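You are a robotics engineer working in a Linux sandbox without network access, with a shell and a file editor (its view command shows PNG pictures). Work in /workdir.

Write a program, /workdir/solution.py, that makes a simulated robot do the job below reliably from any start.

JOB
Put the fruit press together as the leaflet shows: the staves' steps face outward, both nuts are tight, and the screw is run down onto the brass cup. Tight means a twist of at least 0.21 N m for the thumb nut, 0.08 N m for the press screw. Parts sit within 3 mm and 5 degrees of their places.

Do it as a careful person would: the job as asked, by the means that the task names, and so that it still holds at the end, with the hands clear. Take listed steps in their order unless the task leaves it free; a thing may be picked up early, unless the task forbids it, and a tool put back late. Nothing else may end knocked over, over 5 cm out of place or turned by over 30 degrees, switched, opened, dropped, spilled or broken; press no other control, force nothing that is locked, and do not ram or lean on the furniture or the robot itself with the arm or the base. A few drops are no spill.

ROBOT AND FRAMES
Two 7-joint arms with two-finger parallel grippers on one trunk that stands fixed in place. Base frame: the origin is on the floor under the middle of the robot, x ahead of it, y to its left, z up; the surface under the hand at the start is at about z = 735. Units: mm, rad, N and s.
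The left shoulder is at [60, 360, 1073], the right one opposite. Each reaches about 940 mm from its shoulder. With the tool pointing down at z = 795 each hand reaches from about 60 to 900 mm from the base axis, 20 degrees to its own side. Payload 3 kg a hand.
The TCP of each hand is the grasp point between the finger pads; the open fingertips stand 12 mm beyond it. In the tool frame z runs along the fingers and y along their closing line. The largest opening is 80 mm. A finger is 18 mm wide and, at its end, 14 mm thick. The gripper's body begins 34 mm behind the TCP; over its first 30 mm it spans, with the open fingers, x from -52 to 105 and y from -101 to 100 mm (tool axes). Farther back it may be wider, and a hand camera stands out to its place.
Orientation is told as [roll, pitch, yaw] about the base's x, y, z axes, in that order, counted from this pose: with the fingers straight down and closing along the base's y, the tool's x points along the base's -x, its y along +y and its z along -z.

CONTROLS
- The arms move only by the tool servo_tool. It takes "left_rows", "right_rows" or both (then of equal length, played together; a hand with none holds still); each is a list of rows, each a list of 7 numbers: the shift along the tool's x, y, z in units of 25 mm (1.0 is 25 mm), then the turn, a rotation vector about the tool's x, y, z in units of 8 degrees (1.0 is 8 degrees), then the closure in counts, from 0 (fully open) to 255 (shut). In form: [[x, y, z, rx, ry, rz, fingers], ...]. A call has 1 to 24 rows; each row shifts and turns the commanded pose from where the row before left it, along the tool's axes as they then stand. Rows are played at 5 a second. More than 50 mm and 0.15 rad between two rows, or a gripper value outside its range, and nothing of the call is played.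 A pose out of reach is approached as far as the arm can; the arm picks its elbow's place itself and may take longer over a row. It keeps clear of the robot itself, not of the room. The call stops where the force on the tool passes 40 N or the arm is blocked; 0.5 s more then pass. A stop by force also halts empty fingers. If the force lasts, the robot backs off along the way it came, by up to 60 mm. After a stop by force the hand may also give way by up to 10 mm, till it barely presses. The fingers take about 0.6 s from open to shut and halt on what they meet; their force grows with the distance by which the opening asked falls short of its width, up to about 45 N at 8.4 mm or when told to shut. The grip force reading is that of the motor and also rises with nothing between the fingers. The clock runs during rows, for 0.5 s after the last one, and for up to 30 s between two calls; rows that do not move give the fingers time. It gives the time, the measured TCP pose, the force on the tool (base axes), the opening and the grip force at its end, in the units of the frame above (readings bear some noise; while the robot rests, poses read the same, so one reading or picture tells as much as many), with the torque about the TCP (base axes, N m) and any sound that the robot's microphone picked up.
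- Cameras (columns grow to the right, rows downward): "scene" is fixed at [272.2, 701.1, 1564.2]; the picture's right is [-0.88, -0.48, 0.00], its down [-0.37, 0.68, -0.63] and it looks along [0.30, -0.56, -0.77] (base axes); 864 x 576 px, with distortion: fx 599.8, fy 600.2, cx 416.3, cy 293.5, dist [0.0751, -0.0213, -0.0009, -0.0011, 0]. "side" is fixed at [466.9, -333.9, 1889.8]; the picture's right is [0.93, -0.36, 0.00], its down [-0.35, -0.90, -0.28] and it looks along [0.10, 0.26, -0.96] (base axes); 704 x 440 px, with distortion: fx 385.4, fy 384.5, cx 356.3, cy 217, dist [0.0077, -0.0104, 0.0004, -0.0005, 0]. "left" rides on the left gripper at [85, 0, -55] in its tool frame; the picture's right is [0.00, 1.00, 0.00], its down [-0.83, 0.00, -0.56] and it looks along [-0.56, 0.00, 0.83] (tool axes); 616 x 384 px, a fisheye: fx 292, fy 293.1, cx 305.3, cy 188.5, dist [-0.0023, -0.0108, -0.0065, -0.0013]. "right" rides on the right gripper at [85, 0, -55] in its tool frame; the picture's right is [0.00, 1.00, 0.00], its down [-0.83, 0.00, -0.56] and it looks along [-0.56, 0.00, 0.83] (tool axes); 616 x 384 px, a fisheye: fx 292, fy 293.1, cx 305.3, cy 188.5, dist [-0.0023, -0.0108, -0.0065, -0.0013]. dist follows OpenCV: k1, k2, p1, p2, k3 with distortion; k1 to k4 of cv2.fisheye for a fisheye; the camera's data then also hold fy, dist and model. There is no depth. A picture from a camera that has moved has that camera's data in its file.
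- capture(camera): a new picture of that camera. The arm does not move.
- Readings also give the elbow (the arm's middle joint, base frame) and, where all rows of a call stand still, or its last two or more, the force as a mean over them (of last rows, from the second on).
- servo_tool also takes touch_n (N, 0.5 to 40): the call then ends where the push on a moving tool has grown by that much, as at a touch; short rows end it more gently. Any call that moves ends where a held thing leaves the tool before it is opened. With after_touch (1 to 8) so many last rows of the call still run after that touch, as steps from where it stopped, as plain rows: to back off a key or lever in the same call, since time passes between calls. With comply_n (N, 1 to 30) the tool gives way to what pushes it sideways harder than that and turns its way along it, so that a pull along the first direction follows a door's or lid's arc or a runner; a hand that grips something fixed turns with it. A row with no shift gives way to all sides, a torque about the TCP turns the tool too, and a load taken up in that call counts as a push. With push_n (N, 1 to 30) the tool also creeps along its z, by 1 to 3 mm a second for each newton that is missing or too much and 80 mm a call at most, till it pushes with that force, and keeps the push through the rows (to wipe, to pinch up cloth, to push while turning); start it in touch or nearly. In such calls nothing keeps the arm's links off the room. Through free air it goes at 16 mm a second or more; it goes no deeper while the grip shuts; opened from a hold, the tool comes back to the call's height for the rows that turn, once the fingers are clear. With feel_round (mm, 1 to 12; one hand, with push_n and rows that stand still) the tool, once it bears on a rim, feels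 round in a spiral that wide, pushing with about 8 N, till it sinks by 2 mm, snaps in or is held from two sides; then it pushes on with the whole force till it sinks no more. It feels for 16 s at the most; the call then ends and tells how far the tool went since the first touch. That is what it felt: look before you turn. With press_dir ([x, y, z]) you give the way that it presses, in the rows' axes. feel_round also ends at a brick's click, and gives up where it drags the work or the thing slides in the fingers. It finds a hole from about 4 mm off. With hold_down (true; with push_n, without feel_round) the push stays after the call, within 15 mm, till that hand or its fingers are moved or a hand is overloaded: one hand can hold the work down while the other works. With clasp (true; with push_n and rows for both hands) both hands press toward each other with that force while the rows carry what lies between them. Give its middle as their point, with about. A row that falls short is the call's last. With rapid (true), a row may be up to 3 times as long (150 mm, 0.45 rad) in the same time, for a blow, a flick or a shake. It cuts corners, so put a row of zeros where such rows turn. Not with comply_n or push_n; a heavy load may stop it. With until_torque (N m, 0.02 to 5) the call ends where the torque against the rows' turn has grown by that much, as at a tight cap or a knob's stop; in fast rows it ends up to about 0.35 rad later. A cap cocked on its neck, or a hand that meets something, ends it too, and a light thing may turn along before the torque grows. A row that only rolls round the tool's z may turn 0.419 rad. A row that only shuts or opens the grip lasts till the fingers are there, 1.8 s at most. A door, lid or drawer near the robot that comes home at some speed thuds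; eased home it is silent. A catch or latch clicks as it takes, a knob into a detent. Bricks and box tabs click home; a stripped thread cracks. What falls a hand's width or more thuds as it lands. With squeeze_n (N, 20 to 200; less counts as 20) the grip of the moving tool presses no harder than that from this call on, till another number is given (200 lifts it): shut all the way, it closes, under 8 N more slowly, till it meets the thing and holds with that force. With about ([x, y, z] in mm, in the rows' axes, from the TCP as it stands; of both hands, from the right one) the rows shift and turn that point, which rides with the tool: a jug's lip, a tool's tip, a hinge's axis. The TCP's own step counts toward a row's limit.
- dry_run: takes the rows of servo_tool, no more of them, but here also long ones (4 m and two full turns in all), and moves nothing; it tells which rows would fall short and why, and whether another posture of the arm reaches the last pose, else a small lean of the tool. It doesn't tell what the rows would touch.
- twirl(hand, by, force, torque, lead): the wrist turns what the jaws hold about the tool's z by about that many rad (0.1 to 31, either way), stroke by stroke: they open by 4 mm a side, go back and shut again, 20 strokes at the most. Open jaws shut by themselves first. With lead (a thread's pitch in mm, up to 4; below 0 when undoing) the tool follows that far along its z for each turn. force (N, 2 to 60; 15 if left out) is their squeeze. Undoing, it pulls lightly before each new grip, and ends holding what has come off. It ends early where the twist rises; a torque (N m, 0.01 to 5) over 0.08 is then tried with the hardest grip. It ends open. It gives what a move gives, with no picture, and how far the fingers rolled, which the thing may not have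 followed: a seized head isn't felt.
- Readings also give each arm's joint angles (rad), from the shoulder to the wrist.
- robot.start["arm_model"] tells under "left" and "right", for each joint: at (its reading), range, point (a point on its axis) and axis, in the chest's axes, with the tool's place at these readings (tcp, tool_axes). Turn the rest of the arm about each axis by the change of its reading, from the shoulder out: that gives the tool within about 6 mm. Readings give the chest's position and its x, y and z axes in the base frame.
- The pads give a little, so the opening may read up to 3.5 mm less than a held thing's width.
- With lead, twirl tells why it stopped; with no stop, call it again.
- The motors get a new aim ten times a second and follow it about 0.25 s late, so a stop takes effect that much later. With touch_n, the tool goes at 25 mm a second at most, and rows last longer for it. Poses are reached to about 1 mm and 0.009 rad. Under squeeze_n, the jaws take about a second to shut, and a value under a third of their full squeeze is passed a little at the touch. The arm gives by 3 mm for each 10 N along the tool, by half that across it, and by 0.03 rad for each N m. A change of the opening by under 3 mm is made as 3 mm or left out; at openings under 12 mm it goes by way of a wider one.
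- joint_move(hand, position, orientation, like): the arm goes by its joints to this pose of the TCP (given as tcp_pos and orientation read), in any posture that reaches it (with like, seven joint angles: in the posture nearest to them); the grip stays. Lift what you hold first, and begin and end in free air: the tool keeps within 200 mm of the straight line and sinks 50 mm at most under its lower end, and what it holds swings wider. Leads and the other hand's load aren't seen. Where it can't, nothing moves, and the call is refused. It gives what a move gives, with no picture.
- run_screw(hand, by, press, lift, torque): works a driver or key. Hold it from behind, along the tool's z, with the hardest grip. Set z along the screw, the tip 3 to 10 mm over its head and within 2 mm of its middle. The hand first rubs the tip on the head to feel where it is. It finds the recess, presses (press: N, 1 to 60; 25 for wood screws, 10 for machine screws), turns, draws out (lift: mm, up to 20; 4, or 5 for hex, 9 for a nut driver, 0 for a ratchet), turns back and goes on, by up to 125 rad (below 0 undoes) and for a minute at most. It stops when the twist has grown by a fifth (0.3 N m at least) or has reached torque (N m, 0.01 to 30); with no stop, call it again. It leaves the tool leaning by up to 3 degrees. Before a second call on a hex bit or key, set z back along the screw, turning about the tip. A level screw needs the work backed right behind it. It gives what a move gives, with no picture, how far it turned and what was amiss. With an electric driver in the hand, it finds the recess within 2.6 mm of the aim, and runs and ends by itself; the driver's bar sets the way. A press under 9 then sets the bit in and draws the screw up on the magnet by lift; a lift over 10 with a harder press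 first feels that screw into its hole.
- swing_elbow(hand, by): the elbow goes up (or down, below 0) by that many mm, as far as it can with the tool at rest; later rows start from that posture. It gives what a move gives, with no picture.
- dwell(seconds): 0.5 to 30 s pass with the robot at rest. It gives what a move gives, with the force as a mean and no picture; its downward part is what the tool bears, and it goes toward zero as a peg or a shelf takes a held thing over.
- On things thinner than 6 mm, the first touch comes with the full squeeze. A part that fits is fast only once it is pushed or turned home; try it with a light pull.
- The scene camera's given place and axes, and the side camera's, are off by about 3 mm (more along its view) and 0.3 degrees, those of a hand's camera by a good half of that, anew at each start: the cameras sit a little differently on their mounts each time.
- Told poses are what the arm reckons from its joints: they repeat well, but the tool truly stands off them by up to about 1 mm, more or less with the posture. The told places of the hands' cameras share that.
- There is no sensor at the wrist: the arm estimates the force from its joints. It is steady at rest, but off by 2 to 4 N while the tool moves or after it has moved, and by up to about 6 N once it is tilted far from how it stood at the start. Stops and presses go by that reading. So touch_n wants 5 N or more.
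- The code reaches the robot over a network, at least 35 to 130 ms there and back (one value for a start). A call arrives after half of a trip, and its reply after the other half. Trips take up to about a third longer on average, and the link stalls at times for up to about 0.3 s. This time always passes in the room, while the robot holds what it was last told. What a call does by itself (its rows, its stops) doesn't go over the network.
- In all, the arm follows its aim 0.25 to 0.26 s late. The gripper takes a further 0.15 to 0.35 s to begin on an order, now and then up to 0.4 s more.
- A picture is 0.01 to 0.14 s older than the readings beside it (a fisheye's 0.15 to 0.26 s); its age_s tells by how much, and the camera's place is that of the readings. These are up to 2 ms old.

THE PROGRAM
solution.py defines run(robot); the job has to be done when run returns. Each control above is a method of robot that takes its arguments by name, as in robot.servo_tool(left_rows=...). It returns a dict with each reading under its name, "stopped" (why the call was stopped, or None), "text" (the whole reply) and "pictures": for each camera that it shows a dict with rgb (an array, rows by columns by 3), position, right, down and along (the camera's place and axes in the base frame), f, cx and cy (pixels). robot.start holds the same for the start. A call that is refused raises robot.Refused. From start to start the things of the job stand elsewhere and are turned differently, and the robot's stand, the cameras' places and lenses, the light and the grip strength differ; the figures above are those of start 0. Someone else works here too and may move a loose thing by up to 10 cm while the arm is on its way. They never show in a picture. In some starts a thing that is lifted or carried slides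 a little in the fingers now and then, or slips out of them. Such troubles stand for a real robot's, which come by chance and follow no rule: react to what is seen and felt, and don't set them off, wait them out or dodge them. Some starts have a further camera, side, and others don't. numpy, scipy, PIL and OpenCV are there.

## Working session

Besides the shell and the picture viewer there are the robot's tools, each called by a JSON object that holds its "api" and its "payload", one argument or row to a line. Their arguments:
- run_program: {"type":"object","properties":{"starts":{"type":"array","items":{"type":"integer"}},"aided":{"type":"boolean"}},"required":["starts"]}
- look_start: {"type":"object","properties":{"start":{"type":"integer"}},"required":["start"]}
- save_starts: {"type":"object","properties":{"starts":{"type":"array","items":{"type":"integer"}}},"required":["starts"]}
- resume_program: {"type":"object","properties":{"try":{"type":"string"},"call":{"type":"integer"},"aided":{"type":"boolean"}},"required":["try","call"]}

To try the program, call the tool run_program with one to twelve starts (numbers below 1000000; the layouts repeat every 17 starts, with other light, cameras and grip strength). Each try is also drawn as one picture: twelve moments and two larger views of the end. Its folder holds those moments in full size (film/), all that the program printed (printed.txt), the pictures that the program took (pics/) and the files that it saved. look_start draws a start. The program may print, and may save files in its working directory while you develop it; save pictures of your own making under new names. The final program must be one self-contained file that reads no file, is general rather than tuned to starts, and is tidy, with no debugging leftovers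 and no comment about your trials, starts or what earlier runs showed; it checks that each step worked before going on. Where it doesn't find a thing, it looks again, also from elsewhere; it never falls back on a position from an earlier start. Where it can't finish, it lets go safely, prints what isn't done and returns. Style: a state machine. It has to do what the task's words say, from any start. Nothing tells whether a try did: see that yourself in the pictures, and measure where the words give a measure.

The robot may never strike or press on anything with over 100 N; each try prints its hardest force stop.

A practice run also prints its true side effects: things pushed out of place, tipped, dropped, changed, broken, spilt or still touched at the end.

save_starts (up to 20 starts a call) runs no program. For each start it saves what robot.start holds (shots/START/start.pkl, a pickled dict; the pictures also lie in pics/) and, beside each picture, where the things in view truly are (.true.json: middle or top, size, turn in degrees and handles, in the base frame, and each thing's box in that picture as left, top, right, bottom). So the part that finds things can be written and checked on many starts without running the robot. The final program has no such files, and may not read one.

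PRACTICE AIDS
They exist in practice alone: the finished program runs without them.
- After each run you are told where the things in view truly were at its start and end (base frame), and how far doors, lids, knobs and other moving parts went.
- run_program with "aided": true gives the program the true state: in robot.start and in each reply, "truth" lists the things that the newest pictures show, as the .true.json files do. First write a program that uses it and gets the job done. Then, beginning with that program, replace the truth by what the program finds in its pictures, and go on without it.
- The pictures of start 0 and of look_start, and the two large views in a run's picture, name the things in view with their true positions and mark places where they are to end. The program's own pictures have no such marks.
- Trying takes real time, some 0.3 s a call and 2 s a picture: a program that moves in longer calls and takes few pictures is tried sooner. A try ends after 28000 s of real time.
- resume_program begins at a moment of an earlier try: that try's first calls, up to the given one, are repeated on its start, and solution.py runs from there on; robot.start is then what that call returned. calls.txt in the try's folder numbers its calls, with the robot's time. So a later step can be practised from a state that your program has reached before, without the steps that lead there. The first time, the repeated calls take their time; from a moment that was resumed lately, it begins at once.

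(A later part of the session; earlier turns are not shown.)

```bash
cd /workdir && cat src/3_vision.py src/4_survey.py
```

```text
# ---------------------------------------------------------------- pictures

CAMERA = frame(85, 0, -55, pitch=-34.2) @ frame(yaw=90)     # as built, in the tool frame


@dataclass(eq=False)
class Mount:
    """Where a hand's camera sits in the tool frame."""
    pose: np.ndarray


class View:
    """A picture of a hand's camera, with the tool's pose, its opening and its load."""

    def __init__(self, picture, pose, mount, opening, load=None):
        self.pose, self.mount = pose, mount
        self.fingers = Thing("fingers", finger_shape(opening), np.eye(4), held=True)
        self.carried = [self.fingers, load] if load else [self.fingers]
        self.focal = np.array([picture["f"], picture.get("fy", picture["f"])])
        self.centre = np.array([picture["cx"], picture["cy"]]) - 0.5
        self.lens = np.r_[np.asarray(picture["dist"], float)[3::-1], 1]
        self.image = cv2.GaussianBlur(picture["rgb"].astype(np.float32), (0, 0), 0.6)

    def to_camera(self, thing=None):
        """The pose that takes a thing's points, or the base frame's, to the camera's axes."""
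        if thing is None:
            return inv(self.pose @ self.mount.pose)
        return (inv(self.mount.pose) if thing.held else self.to_camera()) @ thing.pose

    def project(self, points):
        radius = np.hypot(points[..., 0], points[..., 1]) + 1e-9
        angle = np.arctan2(radius, points[..., 2])
        scale = angle * np.polyval(self.lens, np.minimum(angle, 1.2) ** 2) / radius
        return points[..., :2] * scale[..., None] * self.focal + self.centre

    def shows(self, pixels):
        """Whether the pixels lie in the lens's circle and above the gripper's body."""
        across, down = np.moveaxis((pixels - self.centre) / self.focal, -1, 0)
        return ((np.hypot(across, down) < 1.0) & (pixels[..., 1] > 3)
                & (down < 0.63 - 0.2 * across ** 2))

    def sample(self, pixels, image=None):
        return cv2.remap(self.image if image is None else image, pixels.astype(np.float32),
                         None, cv2.INTER_LINEAR, borderMode=cv2.BORDER_REPLICATE)


class Sighting:
    """The edges of a thing that one view should show, and the contrast across each."""
    STEP = 0.25

    def __init__(self, view, thing, others, slack):
        self.view, self.thing = view, thing
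        to_camera = view.to_camera(thing)
        eye = inv(to_camera)[:3, 3]
        edges = np.vstack([thing.shape.marks] + [
            solid.edges(eye) for solid in thing.shape.solids if solid.sharp])
        edges = move_edges(to_camera, edges)
        edges = edges[view.shows(view.project(edges[:, :3]))]
        for other in [] if thing is view.fingers else {thing, *view.carried, *others}:
            pose = view.to_camera(other)
            for solid in other.shape.solids:
                grow = -0.15 if other is thing else 1.0
                edges = edges[~solid.moved(pose).hides(edges[:, :3], np.zeros(3), grow)]
        pixels = view.project(edges[:, :3])
        along = view.project(edges[:, :3] + edges[:, 3:6]) - pixels
        per_mm = norm(along, axis=1)
        scale = view.focal[0] / norm(edges[:, :3], axis=1)
        keep = per_mm > 0.3 * scale
        self.points = apply(inv(to_camera), edges[keep, :3])
        self.pixels, along = pixels[keep], along[keep] / per_mm[keep, None]
        self.normals = along[:, ::-1] * [1, -1]
        if not keep.any():
            return
        self.middle = int((slack * scale.max() + 4) / self.STEP)
        offsets = np.arange(-self.middle - 3, self.middle + 4) * self.STEP
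        across = self.pixels[:, None] + self.normals[:, None] * offsets[:, None]
        profile = sum(view.sample(across + k * along[:, None]) for k in (-1, 0, 1)) / 3
        slope = profile[:, 6:] - profile[:, :-6]
        sign = edges[keep, 6:]
        self.contrast = np.where(sign, np.maximum(sign * slope[..., 0], 0),
                                 norm(slope, axis=2) / math.sqrt(3))

    def offsets(self):
        """How far each edge has moved across itself since the sighting was made, in pixels."""
        pixels = self.view.project(apply(self.view.to_camera(self.thing), self.points))
        return ((pixels - self.pixels) * self.normals).sum(axis=1)

    def slopes(self, body, axes):
        """Change of the offsets with each of the body's six moves that is named."""
        pose, before = body.pose, self.offsets()
        columns = []
        for step in np.eye(6)[axes] * 0.05:
            body.pose = pose @ twist(step)
            columns.append((self.offsets() - before) / 0.05)
        body.pose = pose
        return np.array(columns).T

    def peaks(self):
        c = self.contrast
        is_peak = (c[:, 1:-1] >= c[:, 2:]) & (c[:, 1:-1] > c[:, :-2])
        return np.pad(is_peak * np.clip((c[:, 1:-1] - 3) / 12, 0, 1), ((0, 0), (1, 1)))

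    def rating(self, blur):
        """For each edge and offset, how near a clear edge of the picture is."""
        span = np.arange(-int(2 * blur / self.STEP), int(2 * blur / self.STEP) + 1)
        peaks = np.pad(self.peaks(), ((0, 0), (len(span) // 2,) * 2))
        width = self.contrast.shape[1]
        return np.max([peaks[:, i:i + width] * math.exp(-(k * self.STEP / blur) ** 2)
                       for i, k in enumerate(span)], axis=0)

    def matches(self, reach):
        """Offset and strength of the picture's best edge near each of the model's."""
        grid = (np.arange(self.contrast.shape[1]) - self.middle) * self.STEP
        near = np.exp(-((grid - self.offsets()[:, None]) / reach) ** 2)
        peaks = self.peaks()
        best = np.argmax(peaks * near * self.contrast ** 0.3, axis=1)
        best = np.clip(best, 1, len(grid) - 2)
        rows = np.arange(len(best))
        a, b, c = (self.contrast[rows, best + k] for k in (-1, 0, 1))
        fine = np.clip(0.5 * (a - c) / np.minimum(a - 2 * b + c, -1e-6), -1, 1)
        return grid[best] + fine * self.STEP, peaks[rows, best] * (near[rows, best] > 0.1)


def sight(pairs, others, slack):
    sightings = [Sighting(view, thing, others, slack) for view, thing in pairs]
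    return [s for s in sightings if len(s.points) >= 6]


def search(sightings, body, spread):
    """Move the body, within the spread of its six moves, to where the edges match best."""
    spread = np.asarray(spread, float)
    axes = spread > 0
    slopes = [s.slopes(body, axes) for s in sightings]
    random = np.random.default_rng(0)
    best = np.zeros((1, axes.sum()))
    for share, blur, count in ((1, 2.5, 2500), (0.25, 1.6, 1200), (0.08, 1.0, 600)):
        tries = best[random.integers(len(best), size=count)]
        tries = np.vstack([best, tries + random.uniform(-share, share, tries.shape)])
        score = -0.02 * sum(len(s.points) for s in sightings) * (tries ** 2).mean(axis=1)
        for s, slope in zip(sightings, slopes):
            rating = s.rating(blur)
            index = np.rint((tries * spread[axes]) @ slope.T / s.STEP).astype(int) + s.middle
            index = np.clip(index, 0, rating.shape[1] - 1)
            score += rating[np.arange(len(rating)), index].sum(axis=1)
        best = tries[np.argsort(-score)[:12]]
    move = np.zeros(6)
    move[axes] = best[0] * spread[axes]
    body.pose = body.pose @ twist(move)


def adjust(sightings, priors):
    """Robust least squares on the edges. Priors: {body: (pose, its six uncertainties)}.

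    Returns the share of the edges that the pictures show where they should be.
    """
    axes = {body: np.asarray(sigma) > 0 for body, (_, sigma) in priors.items()}
    ends = np.cumsum([a.sum() for a in axes.values()])
    columns = {body: slice(end - axes[body].sum(), end) for body, end in zip(axes, ends)}
    stiffness = np.concatenate([np.asarray(sigma, float)[axes[body]] ** -2
                                for body, (_, sigma) in priors.items()])
    blocks = []
    for s in sightings:
        blocks.append(np.zeros((len(s.points), ends[-1])))
        for body in {s.thing, s.view, s.view.mount} & set(priors):
            blocks[-1][:, columns[body]] = s.slopes(body, axes[body])
    jacobian = np.vstack(blocks)
    for reach in (2.5, 1.8, 1.3, 1.0, 1.0):
        found, strength = np.hstack([s.matches(reach) for s in sightings])
        error = np.concatenate([s.offsets() for s in sightings]) - found
        drift = np.concatenate([untwist(inv(pose) @ body.pose)[axes[body]]
                                for body, (pose, _) in priors.items()])
        step = np.zeros(ends[-1])
        for _ in range(4):
            weight = strength / (1 + ((error + jacobian @ step) / (0.4 * reach)) ** 2) / 0.7 ** 2
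            step = -np.linalg.solve((jacobian.T * weight) @ jacobian + np.diag(stiffness),
                                    jacobian.T @ (weight * error) + stiffness * drift)
        for body in priors:
            move = np.zeros(6)
            move[axes[body]] = step[columns[body]]
            body.pose = body.pose @ twist(move)
    return float(np.mean(strength * np.exp(-(error + jacobian @ step) ** 2)))


def measure(thing, views, spread, others=(), sigma=None):
    """Fit the thing's pose to the views; returns how well it matches, 0 to 1."""
    spread = np.asarray(spread, float)
    pairs = [(view, thing) for view in views]
    prior = thing.pose, spread if sigma is None else sigma
    size = max(norm(s.pose[:3, 3]) + norm(s.half) for s in thing.shape.solids)
    sightings = sight(pairs, others, norm(spread[:3]) + math.radians(spread[3:].max()) * size)
    if sightings:
        search(sightings, thing, spread)
        sightings = sight(pairs, others, 2)
    return adjust(sightings, {thing: prior}) if sightings else 0.0


def calibrate(mount, views, base=None):
    """Fit the camera's mount to the finger pads in its views, and to the base if given."""
    pairs = [(view, view.fingers) for view in views]
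    priors = {mount: (CAMERA, (2, 2, 2.5, 0.15, 0.15, 0.15))}
    if base is None:
        search(sight(pairs, [], 8), mount, (6, 6, 7, 0, 0, 0))
    else:
        measure(base, views, (4, 4, 4, 0, 0, 3))
        pairs += [(view, base) for view in views]
        priors[base] = base.pose, (9, 9, 9, 0, 0, 9)
        priors.update({view: (view.pose, (0.3, 0.3, 0.3, 0.06, 0.06, 0.06)) for view in views})
    return [adjust(sight(pairs, [], 2), priors) for _ in range(2)][-1]


# ---------------------------------------------------------------- finding things

# Mean and spread of log(red / green), log(green / blue) and log(green), less the table's.
COLOURS = {
    "table": ((0.0, 0.0, -0.03), (0.035, 0.06, 0.25)),
    "red": ((0.53, -0.05, -0.75), (0.2, 0.1, 0.5)),
    "print": ((0.6, 0.0, -1.4), (0.35, 0.3, 0.55)),
    "brass": ((0.08, 0.52, 0.03), (0.09, 0.28, 0.3)),
    "wood": ((0.14, 0.19, -0.22), (0.07, 0.09, 0.25)),
    "brown": ((0.19, 0.19, -0.8), (0.08, 0.16, 0.33)),
    "dark": ((0.0, 0.0, -1.15), (0.09, 0.18, 0.6)),
    "steel": ((-0.02, -0.12, -0.15), (0.045, 0.07, 0.5)),
}


def likeness(tones, colour, shade=0.0):
    """In the shade a material looks darker and richer."""
    mean, spread = np.array(COLOURS[colour], np.float32)
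    mean += shade * np.array([mean[0], mean[1], -0.8])
    return np.exp(-(((tones - mean) / spread) ** 2).sum(axis=-1) / 2)


def stand_out(image, blur):
    return image - cv2.GaussianBlur(image, (0, 0), blur)


class Chart:
    """Maps of the materials at given heights above the table, fused from several views."""
    CELL = 2.5

    def __init__(self, views, xs=(230, 1120), ys=(-720, 720), masked=()):
        grid = np.meshgrid(np.arange(*xs, self.CELL), np.arange(*ys, self.CELL), indexing="ij")
        self.ground = np.stack([*grid, np.full_like(grid[0], TABLE)], axis=-1)
        self.views = views
        self.tones = [self.tones_of(view, masked) for view in views]
        self.levels = {}

    def tones_of(self, view, masked):
        """The picture's tones less the table's, and where no hand or masked thing is seen."""
        red, green, blue = np.moveaxis(np.log(view.image + 4), -1, 0)
        tones = np.dstack([red - green, green - blue, green])
        cover = np.zeros(green.shape, np.uint8)
        for thing in [*view.carried, *masked]:
            for solid in thing.shape.solids:
                pixels = view.project(apply(view.to_camera(thing), surface([solid], 12)))
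                hull = cv2.convexHull(pixels.astype(np.int32))
                cv2.fillConvexPoly(cover, hull, 1)
                cv2.polylines(cover, [hull], True, 1, 11 if thing.held else 3)
        free = view.shows(np.moveaxis(np.indices(green.shape)[::-1], 0, -1))
        free = (free & (cover == 0)).astype(np.float32)
        x, y = np.mgrid[330:1000:8, -620:620:8]
        pixels = view.project(apply(view.to_camera(), np.dstack([x, y, 0 * x + TABLE])))
        seen = view.sample(pixels, tones)[view.sample(pixels, free) > 0.9]
        seen = seen[seen[:, 2] >= np.percentile(seen[:, 2], 40)] if len(seen) else np.zeros((1, 3))
        table = np.median(seen, axis=0)
        for _ in range(8):
            weight = np.exp(-(((seen - table) / (0.03, 0.04, 0.15)) ** 2).sum(axis=1)) + 1e-9
            table = weight @ seen / weight.sum()
        return np.dstack([tones - table, free]).astype(np.float32)

    def layer(self, colour, height):
        """How much each cell at that height looks like the material."""
        if height not in self.levels:
            level = []
            for view, tones in zip(self.views, self.tones):
                points = apply(view.to_camera(), self.ground + height * UP).astype(np.float32)
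                drop = (view.pose @ view.mount.pose)[2, 3] - TABLE - height
                seen = view.sample(view.project(points), tones)
                steep = max(drop, 0) / norm(points, axis=-1)
                level.append((seen[..., :3].astype(np.float16),
                              (seen[..., 3] * steep ** 8).astype(np.float32)))
            self.levels = {height: level}
        alike = sum(weight * likeness(seen, colour) for seen, weight in self.levels[height])
        return alike / (sum(weight for _, weight in self.levels[height]) + 1e-3)

    def templates(self, shape):
        """For each material and height, the shape's top faces against their surroundings."""
        reach = max(norm(s.pose[:2, 3]) + norm(s.half) for s in shape.solids if s.colour) + 14
        axis = np.arange(-int(reach / self.CELL), int(reach / self.CELL) + 1) * self.CELL
        x, y = np.meshgrid(axis, axis, indexing="ij")
        faces = []
        for solid in shape.solids:
            if solid.colour:
                top = solid.pose[2, 3] + (solid.half[2] if solid.pose[2, 2] > 0.99 else 0)
                gap = solid.distance(np.dstack([x, y, 0 * x + top - 0.01]))
                if solid.colour == "print":
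                    gap = np.hypot((x - solid.pose[0, 3]) * 2, y - solid.pose[1, 3]) - solid.half[0]
                faces.append((solid.colour, round(top), gap))
        templates = {}
        for colour, top in sorted({face[:2] for face in faces}, key=lambda face: face[::-1]):
            own = np.min([g for c, t, g in faces if (c, t) == (colour, top)], axis=0)
            alike = np.min([g for c, t, g in faces if c == colour], axis=0)
            higher = np.min([g for c, t, g in faces if t > top] + [0 * x + 9], axis=0)
            inside = np.clip(1 - own / 1.2, 0, 1) * (higher > 0.5)
            around = (own < 12) & (alike > 4)
            if inside.any():
                templates[colour, top] = inside / inside.sum() - around / max(around.sum(), 1)
        if shape.alone:
            gap = np.min([g for _, _, g in faces], axis=0)
            around = (gap > 6) & (gap < 14)
            templates["table", 0] = 0.5 * around / around.sum()
        return templates

    def peaks(self, shape, taken=(), count=1, turns=None):
        """The best (score, pose) pairs for the shape standing on the table, clear of the taken."""
        templates = self.templates(shape)
        layers = [self.layer(*key) for key in templates]
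        size = len(next(iter(templates.values())))
        if turns is None:
            turns = np.arange(0, shape.period, 330 / size) if shape.period > 30 else [0]
        best = np.full(self.ground.shape[:2], -1.0, np.float32)
        best_turn = np.zeros_like(best)
        for turn in turns:
            spin = cv2.getRotationMatrix2D(((size - 1) / 2,) * 2, turn, 1)
            score = sum(cv2.filter2D(layer, -1, cv2.warpAffine(template, spin, (size, size)),
                                     borderType=cv2.BORDER_CONSTANT)
                        for layer, template in zip(layers, templates.values())) / len(layers)
            best_turn[score > best] = turn
            best = np.maximum(best, score)
        for thing in taken:
            for solid in thing.solids():
                level = self.ground + (solid.pose[2, 3] - TABLE) * UP
                best[solid.distance(level) < 10] = -1
        found = []
        for _ in range(count):
            cell = np.unravel_index(np.argmax(best), best.shape)
            found.append((float(best[cell]), frame(*self.ground[cell], best_turn[cell])))
            best[norm(self.ground - self.ground[cell], axis=-1) < 26] = -1
        return found

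    def find(self, name, taken, count=1, shape=None, turns=None):
        """Up to so many things of that name whose colours and edges the views bear out."""
        shape = shape or SHAPES[name]
        rated = []
        for score, pose in self.peaks(shape, taken, count + 2, turns):
            if score > 0.15 and (len(rated) < count or score > 0.7 * rated[count - 1][1]):
                thing = Thing(name, shape, pose)
                match = measure(thing, self.views, (6, 6, 0, 0, 0, min(shape.period, 6)), taken)
                rated.append((score * match, score, thing))
        rated.sort(key=lambda entry: -entry[0])
        return [thing for rating, _, thing in rated[:count] if rating > 0.08]


def lookalikes(thing):
    """Its pose, and the poses that fill nearly the same space."""
    middle = frame(*thing.shape.middle)
    quarters = range(0, 360, 90)
    turns = {"stave": [frame(yaw=a, roll=b) for a in quarters for b in (0, 180)],
             "beam": [frame(roll=a) for a in quarters],
             "cup": [np.eye(4), frame(roll=180)],
             "nut": [frame(yaw=a, roll=b) for a in (0, 15) for b in (0, 180)]}
    return [thing.pose @ middle @ turn @ inv(middle) for turn in turns.get(thing.name, [np.eye(4)])]


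def identify(thing, views, others):
    """Measure a thing that may lie any way up. Returns the match.

    Of its look-alike poses it is given the one that explains the most edges.
    """
    rated = []
    for thing.pose in lookalikes(thing):
        match = measure(thing, views, (4, 4, 4, 3, 3, 3), others)
        shown = sum(len(s.points) for s in sight([(view, thing) for view in views], others, 1))
        rated.append((shown * (match - 0.25), match, thing.pose))
    _, match, thing.pose = max(rated, key=lambda entry: entry[0])
    return match


class Hunt:
    """The search for a fallen thing, which may stand, lie or lean at any height.

    A state is the place of its middle, its heading, its lean and its turn about its own axis.
    """
    LEANS = {0: 2, 50: 1, 70: 1, 90: 4, 110: 1, 130: 1, 180: 1}     # with the effort spent on each

    def __init__(self, thing, views, region, others):
        self.thing, self.views, self.others, self.room = thing, views, others, Room(others)
        self.solids = [solid for solid in thing.shape.solids if solid.colour]
        colours = {solid.colour for solid in self.solids}
        self.chart = Chart(views, *region, masked=[
            other for other in others
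            if other.name == "base" or colours & {solid.colour for solid in other.shape.solids}])
        self.gains = {}
        for (view, tones), colour in itertools.product(zip(views, self.chart.tones), colours):
            shades = [likeness(tones[..., :3], colour, shade) for shade in (0, 0.5, 1)]
            alike = np.max(shades, axis=0) ** 0.7 * tones[..., 3]
            self.gains[view, colour] = (stand_out(alike, 25) - 0.2) * tones[..., 3]
        self.cores = [surface([replace(solid, half=np.maximum(solid.half - 2.5, 0.1))], 14)
                      for solid in self.solids]
        self.middle = thing.shape.middle
        self.random = np.random.default_rng(0)

    def poses(self, states):
        poses = np.tile(np.eye(4), (len(states), 1, 1))
        poses[:, :3, :3] = Rotation.from_euler("ZYZ", states[:, 3:], degrees=True).as_matrix()
        poses[:, :3, 3] = states[:, :3] - poses[:, :3, :3] @ self.middle
        return poses

    def seeds(self):
        """For each lean, states that put one of the thing's solids on a patch of its colour."""
        heights = np.arange(8, 100, 15)
        odds = np.array([[stand_out(self.chart.layer(solid.colour, height), 8)
                          for solid in self.solids] for height in heights], float).clip(1e-3) ** 2
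        for angle, effort in self.LEANS.items():
            count = 2500 * effort
            cells = self.random.choice(odds.size, count, p=odds.ravel() / odds.sum())
            level, which, i, j = np.unravel_index(cells, odds.shape)
            turns = np.c_[self.random.uniform(0, 360, count), np.full(count, angle),
                          90 * self.random.integers(4, size=count)]
            offsets = np.array([solid.pose[:3, 3] - self.middle for solid in self.solids])[which]
            offsets = Rotation.from_euler("ZYZ", turns, degrees=True).apply(offsets)
            patches = self.chart.ground[i, j] + heights[level, None] * UP
            yield effort, np.c_[patches - offsets, turns]

    def plausible(self, poses):
        """How likely each pose is for lying low and not within other things."""
        points = apply_all(poses, np.vstack(self.cores)[::2])
        sunk = np.clip(self.room.depths(points) / 3, 0, 1).mean(axis=1)
        lowest = points[..., 2].min(axis=1) - TABLE
        low = np.interp(lowest, (-10, -3, 5, 30, 70, 140), (0, 1, 1, 0.8, 0.6, 0))
        return (1 - sunk) ** 4 * low

    def cover(self, states):
        """How much of the thing's colours each state would cover in the views."""
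        poses, total = self.poses(states), 0
        for view, (solid, core) in itertools.product(self.views, zip(self.solids, self.cores)):
            seen = view.to_camera() @ poses
            points = apply_all(seen, core)
            ray = points.mean(axis=1, keepdims=True)
            ray = (ray @ seen[:, :3, :3])[:, 0] @ solid.pose[:3, :3] / norm(ray, axis=2)
            gain = view.sample(view.project(points), self.gains[view, solid.colour]).mean(axis=1)
            total += gain * (np.abs(ray) @ (solid.half.prod() / solid.half))
        return total * self.plausible(poses)

    def guesses(self):
        """The best few poses of each lean, by their colours."""
        for effort, states in self.seeds():
            rating = self.cover(states)
            for size in np.geomspace(1, 0.15, 30):
                best = np.argsort(-rating)[:int(300 * effort * size)]
                states, rating = states[best], rating[best]
                tries = states + size * self.random.normal(0, (6, 6, 6, 12, 0, 0), states.shape)
                rated = self.cover(tries)
                states[rated > rating], rating = tries[rated > rating], np.maximum(rated, rating)
            for _ in range(effort + 1):
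                best = states[[np.argmax(rating)]]
                gaps = norm((states - best)[:, :3], axis=1) + np.abs(wrap((states - best)[:, 3]))
                rating[gaps < 20] = -np.inf
                yield self.poses(best)[0]

    def settle(self, guesses, spread):
        """Give the thing the pose, measured from each guess, that most edges bear out."""
        thing, rated = self.thing, []
        for thing.pose in list(guesses):
            match = measure(thing, self.views, spread, self.others)
            shown = sight([(view, thing) for view in self.views], self.others, 1)
            weight = (sum(len(s.points) for s in shown) / 400) ** 0.3
            rated.append((match * weight * self.plausible(thing.pose[None])[0] ** 0.5, thing.pose))
        rating, thing.pose = max(rated, key=lambda entry: entry[0])
        return rating

    def run(self, hints):
        """Returns how well the views show the thing at the pose that it is given."""
        self.settle([*hints, *self.guesses()], (7, 7, 6, 6, 6, 8))
        if self.thing.shape.period > 30:
            self.settle([pose @ frame(yaw=yaw) for pose in lookalikes(self.thing)
                         for yaw in (0, -15, 15, -30, 30)], (7, 7, 6, 3, 3, 8))
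        return self.settle(lookalikes(self.thing), (5, 5, 4, 3, 3, 5))
```

```bash
cd /workdir && cat src/5_arms.py src/6_plans.py
```

```text
# ---------------------------------------------------------------- the arms

LINK_RADIUS = 48.0
FITTINGS = [box((-52, -30), 32, (-82, -46)), box((28, 90), 24, (-98, -68)),
            box(36, 24, (-28, 5), at=CAMERA)]
EASY_POSTURE = np.array([-0.5, -0.4, 0, 2.4, 0, 1.1, -0.5])     # fingers down, elbow up
LEVEL_POSTURE = np.array([0.5, -0.1, 0.3, 2.4, 1.8, 1.2, -0.7])     # fingers toward the other arm


def palm_points():
    """Points on the gripper's body and on what stands out from it, in the tool frame."""
    body = surface([box(40, 204, (-110, -34))], 8)
    body[:, 0] *= np.interp(body[:, 2], (-76, -36), (1.55, 1))
    return np.vstack([body, surface(FITTINGS, 8), surface([box(56, (-92, -44), (-150, -110))], 14)])


def hand_shape(opening):
    """The whole hand, with room beside its fingers for those of the other hand to close."""
    fingers = [box(34, sorted((side * opening / 2, side * (opening / 2 + 24))), (-34, 12))
               for side in (1, -1)]
    return Shape([*fingers, box(46, 204, (-50, -34)), box(62, 204, (-110, -50)), *FITTINGS,
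                  rod(LINK_RADIUS, (-260, -110))])


def finger_points(opening):
    return surface([box(width, sorted((side * opening / 2, side * (opening / 2 + thick))), z)
                    for width, thick, z in ((18, 14, (-6, 12)), (20, 19, (-20, -6)),
                                            (20, 24, (-34, -20))) for side in (1, -1)], 5)


PALM = palm_points()


def stance(pose, near):
    """A tool pose as its place, its heading (counted from near that one) and its lean."""
    yaw = near + wrap(heading(pose @ FINGERS_DOWN) - near)
    return np.r_[pose[:3, 3], yaw, untwist(frame(yaw=-yaw) @ pose @ FINGERS_DOWN)[3:5]]


def pose_of(stance):
    return frame(*stance[:4]) @ twist([0, 0, 0, *stance[4:], 0]) @ FINGERS_DOWN


def between(start, end, step=45.0, turn=7.2):
    """The stances after the start up to the end, at most so many mm and degrees apart."""
    count = max(1, norm((end - start)[:3]) / step, norm((end - start)[3:]) / turn)
    return np.linspace(start, end, math.ceil(count) + 1)[1:]


def straight(start, end, step=45.0):
    """The poses on the shortest way from one pose to another."""
    start = stance(start, 0)
    return [pose_of(s) for s in between(start, stance(end, start[3]), step)]


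class Setback(Exception):
    """A step did not work."""


class Room:
    """The solids that a hand has to keep clear of."""

    def __init__(self, things):
        self.solids = [solid for thing in things for solid in thing.solids()]
        middles = np.array([s.pose[:3, 3] for s in self.solids]).reshape(-1, 3)
        halves = np.array([np.abs(s.pose[:3, :3]) @ s.half for s in self.solids]).reshape(-1, 3)
        self.low, self.high = middles - halves, middles + halves

    def depths(self, points):
        """How deep each point lies within the solids; below 0 outside them."""
        depth = np.full(points.shape[:-1], -10.0)
        for solid, low, high in zip(self.solids, self.low - 10, self.high + 10):
            near = ((points > low) & (points < high)).all(axis=-1)
            depth[near] = np.maximum(depth[near], -solid.distance(points[near]))
        return depth

    def gaps(self, points, within):
        """The distances from the points to those solids that may be so near."""
        beyond = np.maximum(points.min(axis=0) - self.high, self.low - points.max(axis=0))
        near = itertools.compress(self.solids, beyond.max(axis=1) < within)
        return np.array([solid.distance(points).min() for solid in near] + [within])


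class Arm:
    """One arm: its readings, its camera, what it can reach and how it gets there."""
    MARGIN = 18.0       # kept from all things on the way
    CRUISE = 80.0       # and from the table

    def __init__(self, robot, side, readings):
        self.robot, self.side, self.readings = robot, side, readings
        self.sign = 1 if side == "left" else -1
        self.shoulder = (np.array(robot.start["chest position"])
                         + robot.start["arm_model"][side]["point"][0])
        self.rest = hand_frame(400, 560 * self.sign, 1130)
        self.mount = Mount(CAMERA)
        self.closure = 0
        self.load = None        # what it holds, as a thing in the tool frame

    def reading(self, name):
        return self.readings[f"{self.side}_{name}"]

    @property
    def pose(self):
        roll, pitch, yaw = np.degrees(self.reading("orientation"))
        return frame(*self.reading("tcp_pos"), yaw, pitch, roll) @ FINGERS_DOWN

    @property
    def opening(self):
        return self.reading("gripper_width")

    @opening.setter
    def opening(self, width):
        """Takes effect with the next rows."""
        self.closure = int(np.clip(round(255 * (1 - width / 80)), 0, 255))

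    def look(self):
        picture = self.robot.capture(camera=self.side)["pictures"][self.side]
        return View(picture, self.pose, self.mount, self.opening, self.load)

    # What it can reach

    def easy_yaw(self, pose):
        """The heading at which the wrist is midway between its stops."""
        x, y, _ = pose[:3, 3] - self.shoulder
        return math.degrees(math.atan2(y, x)) - 45 * self.sign

    @property
    def wound(self):
        """How far the wrist stands turned from its middle."""
        return self.sign * (math.degrees(self.reading("joint angles")[6]) + 45)

    def links(self, pose):
        """Middles of the links behind the hand; the wrist's centre comes last."""
        along = pose[:3, 2]
        flange = pose[:3, 3] - 207 * along
        across = np.cross(along, self.shoulder - flange)
        across /= norm(across)
        wrist = flange + 88 * np.cross(across, along)
        return np.array([flange, flange + 35 * along, flange + 65 * along,
                         wrist - 50 * across, wrist + 50 * across, wrist])

    def strain(self, pose):
        """How near the pose is to the arm's limits; infinite beyond them."""
        links = self.links(pose) - self.shoulder
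        near, far = norm(links[0, :2]), norm(links[-1])
        wound = abs(wrap(heading(pose @ FINGERS_DOWN) - self.easy_yaw(pose)))
        if near < 245 or far > 715 or wound > 164 + (715 - far) / 2:
            return math.inf
        return (max(0, 285 - near) / 20 + (max(0, far - 650) / 30) ** 2
                + (max(0, wound - 120) / 35) ** 2 + far / 1000 + wound / 200)

    def cost(self, pose, fingers, room):
        """How awkward it is to come down to the pose; infinite where that won't do."""
        strain = max(self.strain(pose), self.strain(shifted(pose, 110 * UP)))
        if strain == math.inf:
            return strain
        for points, radius, easy in ((apply(pose, fingers), 0, 6), (apply(pose, PALM), 0, 15),
                                     (self.links(pose), LINK_RADIUS, 25)):
            gaps = room.gaps(points, easy + radius) - radius
            if gaps.min() < -1 or points[:, 2].min() - radius < TABLE + 0.5:
                return math.inf
            strain += easy / 4 * np.maximum((easy + 1.5) / (gaps + 1.5) - 1, 0).sum()
        return strain

    def above(self, pose, room, points=None, floor=MARGIN):
        """The lowest pose straight over the given one that has the margin all round."""
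        points = self.outline() if points is None else points
        pose = shifted(pose, max(0, TABLE + floor - apply(pose, points)[:, 2].min()) * UP)
        while True:
            gap = min(room.gaps(apply(pose, points), self.MARGIN).min(),
                      room.gaps(self.links(pose), self.MARGIN + LINK_RADIUS).min() - LINK_RADIUS)
            if gap >= self.MARGIN - 0.01:
                return pose
            pose = shifted(pose, max(self.MARGIN - gap, 6) * UP)

    def outline(self):
        """Points on the hand and on what it holds."""
        opening = max(self.opening, 80 * (1 - self.closure / 255))
        load = [surface(self.load.solids(), 12)] if self.load else []
        return np.vstack([PALM[::2], finger_points(opening)[::3], *load])

    # How it gets there

    def ends(self, goal):
        """The stances here and at the goal, with headings that keep the wrist off its stops."""
        return (stance(self.pose, self.easy_yaw(self.pose) + self.wound),
                stance(goal, self.easy_yaw(goal) + np.clip(self.wound, -8, 8)))

    def route(self, goal, room):
        """Poses up from here, along the lowest arch over all in the way, and down to the goal."""
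        start, end = self.ends(goal)
        track = np.vstack([start, between(start, end, 25, 10)])
        points = self.outline()
        floor = self.CRUISE if apart(self.pose, goal) > 30 else self.MARGIN
        heights = np.array([self.above(pose_of(s), room, points, floor)[2, 3] for s in track])
        needed = np.pad(np.where(heights > track[:, 2] + 0.01, heights, 0), 1)
        track[:, 2] = heights = np.max([needed[:-2], heights, needed[2:]], axis=0)
        corners = [0]
        while corners[-1] < len(track) - 1:
            rise = heights[corners[-1] + 1:] - heights[corners[-1]]
            slopes = rise / np.arange(1, len(rise) + 1)
            corners.append(corners[-1] + 1 + np.flatnonzero(slopes > slopes.max() - 0.01)[-1])
        stops = [start, *track[corners], end]
        return [pose_of(s) for a, b in zip(stops, stops[1:]) if norm(b - a) > 0.01
                for s in [*between(a, b), b]] + [goal]

    def rows(self, poses):
        steps = [untwist(inv(a) @ b) for a, b in zip([self.pose] + poses, poses)]
        return [(step / (25, 25, 25, 8, 8, 8)).round(5).tolist() + [self.closure] for step in steps]

    def can_carry(self, pick, put):
        """Whether the arm, from its present posture, would get to the one pose and the other."""
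        here, end = self.ends(put)
        low, lift = stance(pick, here[3]), np.r_[100 * UP, 0, 0, 0]
        stops = [here, low, low + lift, end + lift, end]
        poses = [pose_of(s) for a, b in zip(stops, stops[1:]) for s in between(a, b, 150, 25)]
        reply = self.robot.dry_run(**{f"{self.side}_rows": self.rows(poses)})
        return f"{self.side} hand would fall short" not in reply

    def call(self, control, **arguments):
        """Run one of the robot's controls; returns whether it ended early."""
        reply = getattr(self.robot, control)(**arguments)
        self.readings.update(reply)
        return bool(reply["stopped"]) or "out of reach" in reply["text"]

    def play(self, poses, **options):
        rows = self.rows(poses)
        return any(self.call("servo_tool", **{f"{self.side}_rows": rows[i:i + 24]}, **options)
                   for i in range(0, len(rows), 24))

    def move(self, goal, step=45.0, **options):
        """Go straight to the goal and come to rest; returns whether it ended early."""
        return self.play(straight(self.pose, goal, step) + [goal], **options)

    def travel(self, goal, room):
        for _ in range(2):
            if not self.play(self.route(goal, room)):
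                return
            self.check_load()
        raise Setback(f"the {self.side} arm was stopped on its way")

    def swing(self, goal):
        """Go by the joints, high above the table, to a pose that may lean toward the other arm."""
        posture = EASY_POSTURE + (LEVEL_POSTURE - EASY_POSTURE) * lean(goal @ FINGERS_DOWN) / 90
        yaw, pitch, roll = Rotation.from_matrix((goal @ FINGERS_DOWN)[:3, :3]).as_euler("ZYX")
        self.call("joint_move", hand=self.side, position=goal[:3, 3].tolist(),
                  orientation=[roll, pitch, yaw], like=posture.tolist())
        self.check_load()

    @property
    def splayed(self):
        """Whether the elbow has swung out."""
        return abs(self.reading("joint angles")[2]) > 0.5

    def park(self, room):
        """Go high and aside, with the elbow up."""
        if apart(self.pose, self.rest) > 20:
            self.travel(self.rest, room)
        if self.splayed:
            self.swing(self.rest)

    def lower(self, goal, touch, beyond=0.0):
        """Go down to the goal, or so far beyond, till the tool bears on something.

        Returns how high above the goal it is left.
        """
        end = shifted(goal, -beyond * UP)
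        for _ in range(4):
            over = at_height(goal, self.pose[2, 3])
            poses = straight(self.pose, over, 5) + straight(over, end, 3 if beyond else 5) + [end]
            stopped = self.play(poses, touch_n=touch)
            self.check_load()
            left = self.pose[2, 3] - goal[2, 3]
            if not stopped or left < 1.5 or over[2, 3] - self.pose[2, 3] < 1.5:
                break
        return left

    def grip(self, width):
        self.opening = width
        self.play([self.pose])

    def press(self, poses, force, **options):
        """Play the poses while pushing straight down."""
        down = (-UP @ self.pose[:3, :3]).round(4).tolist()
        return self.play(poses, push_n=force, press_dir=down, **options)

    def rolls(self, angle, step):
        """The poses that turn the tool clockwise about its own axis."""
        count = math.ceil(abs(angle) / step)
        return [self.pose @ frame(yaw=angle * (k + 1) / count) for k in range(count)]

    def feel_twist(self, angle):
        """Turn a little and come to rest; returns the twist against it, in N m."""
        poses = self.rolls(angle, angle)
        self.play(poses * 2)
        return self.reading("ft_torque")[2]

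    def check_load(self):
        if self.load and self.opening < 3:
            raise Setback(f"the {self.load.name} has slipped out of the fingers")


def meeting(giver, other):
    """Where the giver goes so that it and a hand at that pose in its frame lean in alike."""
    turn, _ = Rotation.align_vectors([(0, -giver.sign, 0), -UP, (-1, 0, 0.4)],
                                     [UP - other[:3, 2], UP + other[:3, 2], (1, 0, 0)], (10, 1, 0.1))
    return frame(500, 0, 1120) @ twist([0, 0, 0, *turn.as_rotvec(True)]) @ frame(*-other[:3, 3] / 2)


def move_together(arms, goals):
    """Both hands go to their goals at once, high above the table."""
    rows = [arm.rows([pose_of(s) for s in between(*arm.ends(goal))])
            for arm, goal in zip(arms, goals)]
    count = max(map(len, rows)) + 2
    rows = [own + [[0] * 6 + [arm.closure]] * (count - len(own)) for arm, own in zip(arms, rows)]
    for first in range(0, count, 24):
        if arms[0].call("servo_tool", **{f"{arm.side}_rows": own[first:first + 24]
                                         for arm, own in zip(arms, rows)}):
            break


# ---------------------------------------------------------------- the leaflet's steps

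@dataclass(eq=False)
class Grip:
    """A way to hold a part: the tool's pose in the part's frame."""
    pose: np.ndarray
    approach: np.ndarray    # the same before the fingers close and turn the part into line
    cost: float = 0.0
    kind: tuple = ()        # shared by grips that are likely to fail alike

    @property
    def upright(self):
        return self.pose[2, 2] < -0.999 and norm(self.pose[:2, 3]) < 0.1


def pinches(x, y, floor, yaw=0, tilts=(0, 10, -10, 20, -20, 30, -30), cost=0.0, weight=1.0, roll=0):
    """Grips whose pads cover the point x, y and whose tips come down to the floor's height."""
    grips = []
    for tilt in tilts:
        height = floor + 6 * math.cos(math.radians(tilt)) + 9 * math.sin(math.radians(abs(tilt)))
        pads = hand_frame(x, y, height, yaw, tilt)
        grips.append(Grip(pads @ frame(z=-6), pads @ frame(roll=roll) @ frame(z=-6),
                          cost + weight * (tilt / 20) ** 2))
    return grips


def stave_grips():
    return [grip for yaw in (90, -90) for y in (0, -3.5, 3.5)
            for grip in pinches(-3, y, 83.5, yaw, (0, 10, -10, 20, -20, 30), abs(y) / 7)]


def hoop_grips(radius):
    """By a lug, the hand leaning outward."""
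    grips = []
    for tilt in (0, 10, 20, 30, 38):
        x = radius + 2 + 9 * math.cos(math.radians(tilt)) + 6 * math.sin(math.radians(tilt))
        grips += pinches(x, 0, 2, 0, [tilt], 0, 0.5) + pinches(x, 0, 2, 180, [-tilt], 1, 0.5)
    return grips


def low_grips(highest):
    """For a low round part; those that are high or off its middle serve in tight places."""
    return pinches(0, 0, 2, weight=3) + [
        grip for x in (0, -5) for grip in pinches(x, 0, highest, 0, (0, 6, 12, 15, 22), 5 - x)]


def beam_grips():
    """By its sides, or else by its bush."""
    return ([grip for x in (0, -25, 25, -50, 50) for roll in (0, 9, -9) for grip in
             pinches(x, 0, 7.5 if roll else 5, cost=(x / 25) ** 2 + abs(roll) / 2, roll=roll)]
            + [grip for yaw in range(15, 180, 15) for grip in pinches(0, 0, 17.5, yaw, cost=10)])


@dataclass
class Step:
    """One kind of part and where it goes."""
    name: str
    host: str           # the thing that takes it
    seats: list         # its poses in the host's frame
    depth: float        # how far above its seat it begins to go in
    width: float        # of the place where it is held
    grips: list
    thread: float = 0.0     # how much of that depth it is screwed down
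    play: float = 16.0      # how much wider than the part the fingers open

    @property
    def opening(self):
        return self.width + self.play

    def __post_init__(self):
        room = Room([Thing(self.name, SHAPES[self.name], np.eye(4))])
        self.grips = [grip for grip in self.grips
                      if room.gaps(apply(grip.approach, PALM), 8).min() > 5
                      and room.gaps((grip.pose @ CAMERA)[None, :3, 3], 40).min() > 36]


STEPS = [
    Step("stave", "base", POCKETS, 18, 8, stave_grips()),
    Step("wide hoop", "base", [frame(z=FLOOR, yaw=90)], 82, 9.8, hoop_grips(68.3)),
    Step("narrow hoop", "base", [frame(z=127, yaw=90)], 18, 9.8, hoop_grips(62.2)),
    Step("plate", "base", [frame(z=FLOOR)], 82, 27.2, pinches(0, 0, 53)),
    Step("cup", "plate", [frame(z=59.5)], 12.5, 35.6, low_grips(8)),
    Step("beam", "base", [frame(z=SHOULDER)], 32, 29.8, beam_grips()),
    Step("nut", "base", [frame(x, z=190) for x in (-POST, POST)], 14.5, 30.5, low_grips(8), 7.5),
    Step("screw", "beam", [frame(z=-32)], 58, 23.4, pinches(0, 0, 100, weight=20), 21),
]
TABLETOP = Thing("table", Shape([]), np.eye(4))


@dataclass
class Plan:
    """Which arm takes which part where, and how it holds it."""
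    step: Step
    arm: Arm
    part: Thing
    grip: Grip
    host: Thing
    seat: np.ndarray    # the part's pose to be, in the host's frame
    passing: bool = False       # whether the part is only picked up for the other hand
    tries: int = 0

    @property
    def target(self):
        return self.host.pose @ self.seat

    @property
    def putting_back(self):
        return self.host is TABLETOP and not self.passing

    def take_up(self):
        """From now on the part is the arm's load."""
        shape = self.part.shape.moved(inv(self.grip.pose))
        self.arm.load = Thing(self.part.name, shape, np.eye(4), held=True)

    def reversed(self):
        """The plan that puts the part back where it was taken from."""
        return Plan(replace(self.step, depth=52, thread=0), self.arm, self.part, self.grip,
                    TABLETOP, self.part.pose)


def make_plan(step, parts, host, things, arms, penalty):
    """The easiest of the moves that bring all the parts to the step's seats, or None.

    The penalty is a further cost for an arm and a grip.
    """
    turns = [frame(yaw=yaw) for yaw in np.arange(0, 360, SHAPES[step.name].period or 10)]
    fingers = finger_points(step.opening)
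    options = list(itertools.product(arms, step.grips))
    picks, puts = [], []
    for part in parts:
        room = Room([thing for thing in things if thing is not part])
        picks.append([[arm.cost(part.pose @ turn @ grip.approach, fingers, room) for turn in turns]
                      for arm, grip in options])
    room = Room([thing for thing in things if [thing] != parts])
    for seat in step.seats:
        puts.append([[arm.cost(host.pose @ seat @ turn @ grip.pose, fingers, room)
                      for turn in turns] for arm, grip in options])
    total = (np.min(picks, axis=2)[:, None] + np.min(puts, axis=2)[None]
             + [grip.cost + penalty(arm, grip) for arm, grip in options])
    best = total.min(axis=2)
    i, j = min(zip(*linear_sum_assignment(np.minimum(best, 1000))), key=lambda pair: best[pair])
    if best[i, j] == math.inf:
        return None
    k = np.argmin(total[i, j])
    arm, grip = options[k]
    parts[i].pose = parts[i].pose @ turns[np.argmin(picks[i][k])]
    return Plan(step, arm, parts[i], grip, host, step.seats[j] @ turns[np.argmin(puts[j][k])])


def all_round(width, *heights):
    return [(width, [frame(z=z, yaw=yaw) for yaw in range(0, 180, 10)]) for z in heights]


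# Where a fallen part may be held, best first: its width there, and frames whose y runs across it.
HOLDS = {
    "stave": [(width, [frame(z=z, yaw=yaw)]) for z in (40, 25, 55, 10, 68, 78)
              for width, yaw in ((25.8, 0), (13.8, 90))],
    "plate": all_round(27.2, 30),
    "cup": all_round(35.6, 8.5),
    "beam": [(width, [frame(x, z=9, roll=roll) for x in (-70, 70)])
             for width, roll in ((29.8, 0), (18, 90))],
    "nut": all_round(30.5, 11),
    "screw": all_round(11.2, 62, 48, 34),
}


def holds(part):
    """The steps that pick up a fallen part; in tight places the fingers come askew to it."""
    hands = [(hand_frame(yaw=yaw, tilt=tilt) @ frame(z=-back), (tilt / 20) ** 2 + (back - 5) / 2)
             for yaw in (0, 180) for tilt in (0, 12, -12, 25, -25, 38) for back in (5, 7.5, 10)]
    for rank, (width, places) in enumerate(HOLDS.get(part.name, [])):
        for place, skew in itertools.product(places, (0, 18, -18, 34, -34, 48, -48)):
            (x, y, z), point = (part.pose @ place)[:3, 1], (part.pose @ place)[:3, 3]
            yaw, slope = np.degrees([math.atan2(-x, y), math.atan2(z, math.hypot(x, y))])
            if abs(slope) < 21:
                level = inv(part.pose) @ frame(*point, yaw, roll=slope)
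                askew, angle = level @ frame(yaw=skew), math.radians(abs(skew))
                effort = rank / 3 + (slope / 8) ** 2 + abs(skew) / 8
                grips = [Grip(level @ hand, askew @ hand, effort + cost, (part.name, rank, skew))
                         for hand, cost in hands]
                play = 16 + width / math.cos(angle) + 18 * math.tan(angle) - width
                yield Step(part.name, TABLETOP.name, [part.pose], 52, width, grips, play=play)


def rescues(part, arms, things, penalty):
    """For each arm, the (cost, plan) pairs that pick up a fallen part, the easiest first."""
    room, rated = Room([thing for thing in things if thing is not part]), {arm: [] for arm in arms}
    for step in holds(part):
        fingers = finger_points(step.opening)
        for arm, grip in itertools.product(arms, step.grips):
            cost = arm.cost(part.pose @ grip.approach, fingers, room) + grip.cost
            plan = Plan(step, arm, part, grip, TABLETOP, part.pose, passing=True)
            rated[arm].append((cost + penalty(arm, grip), plan))
    return [sorted(pairs, key=lambda pair: pair[0]) for pairs in rated.values()]
```

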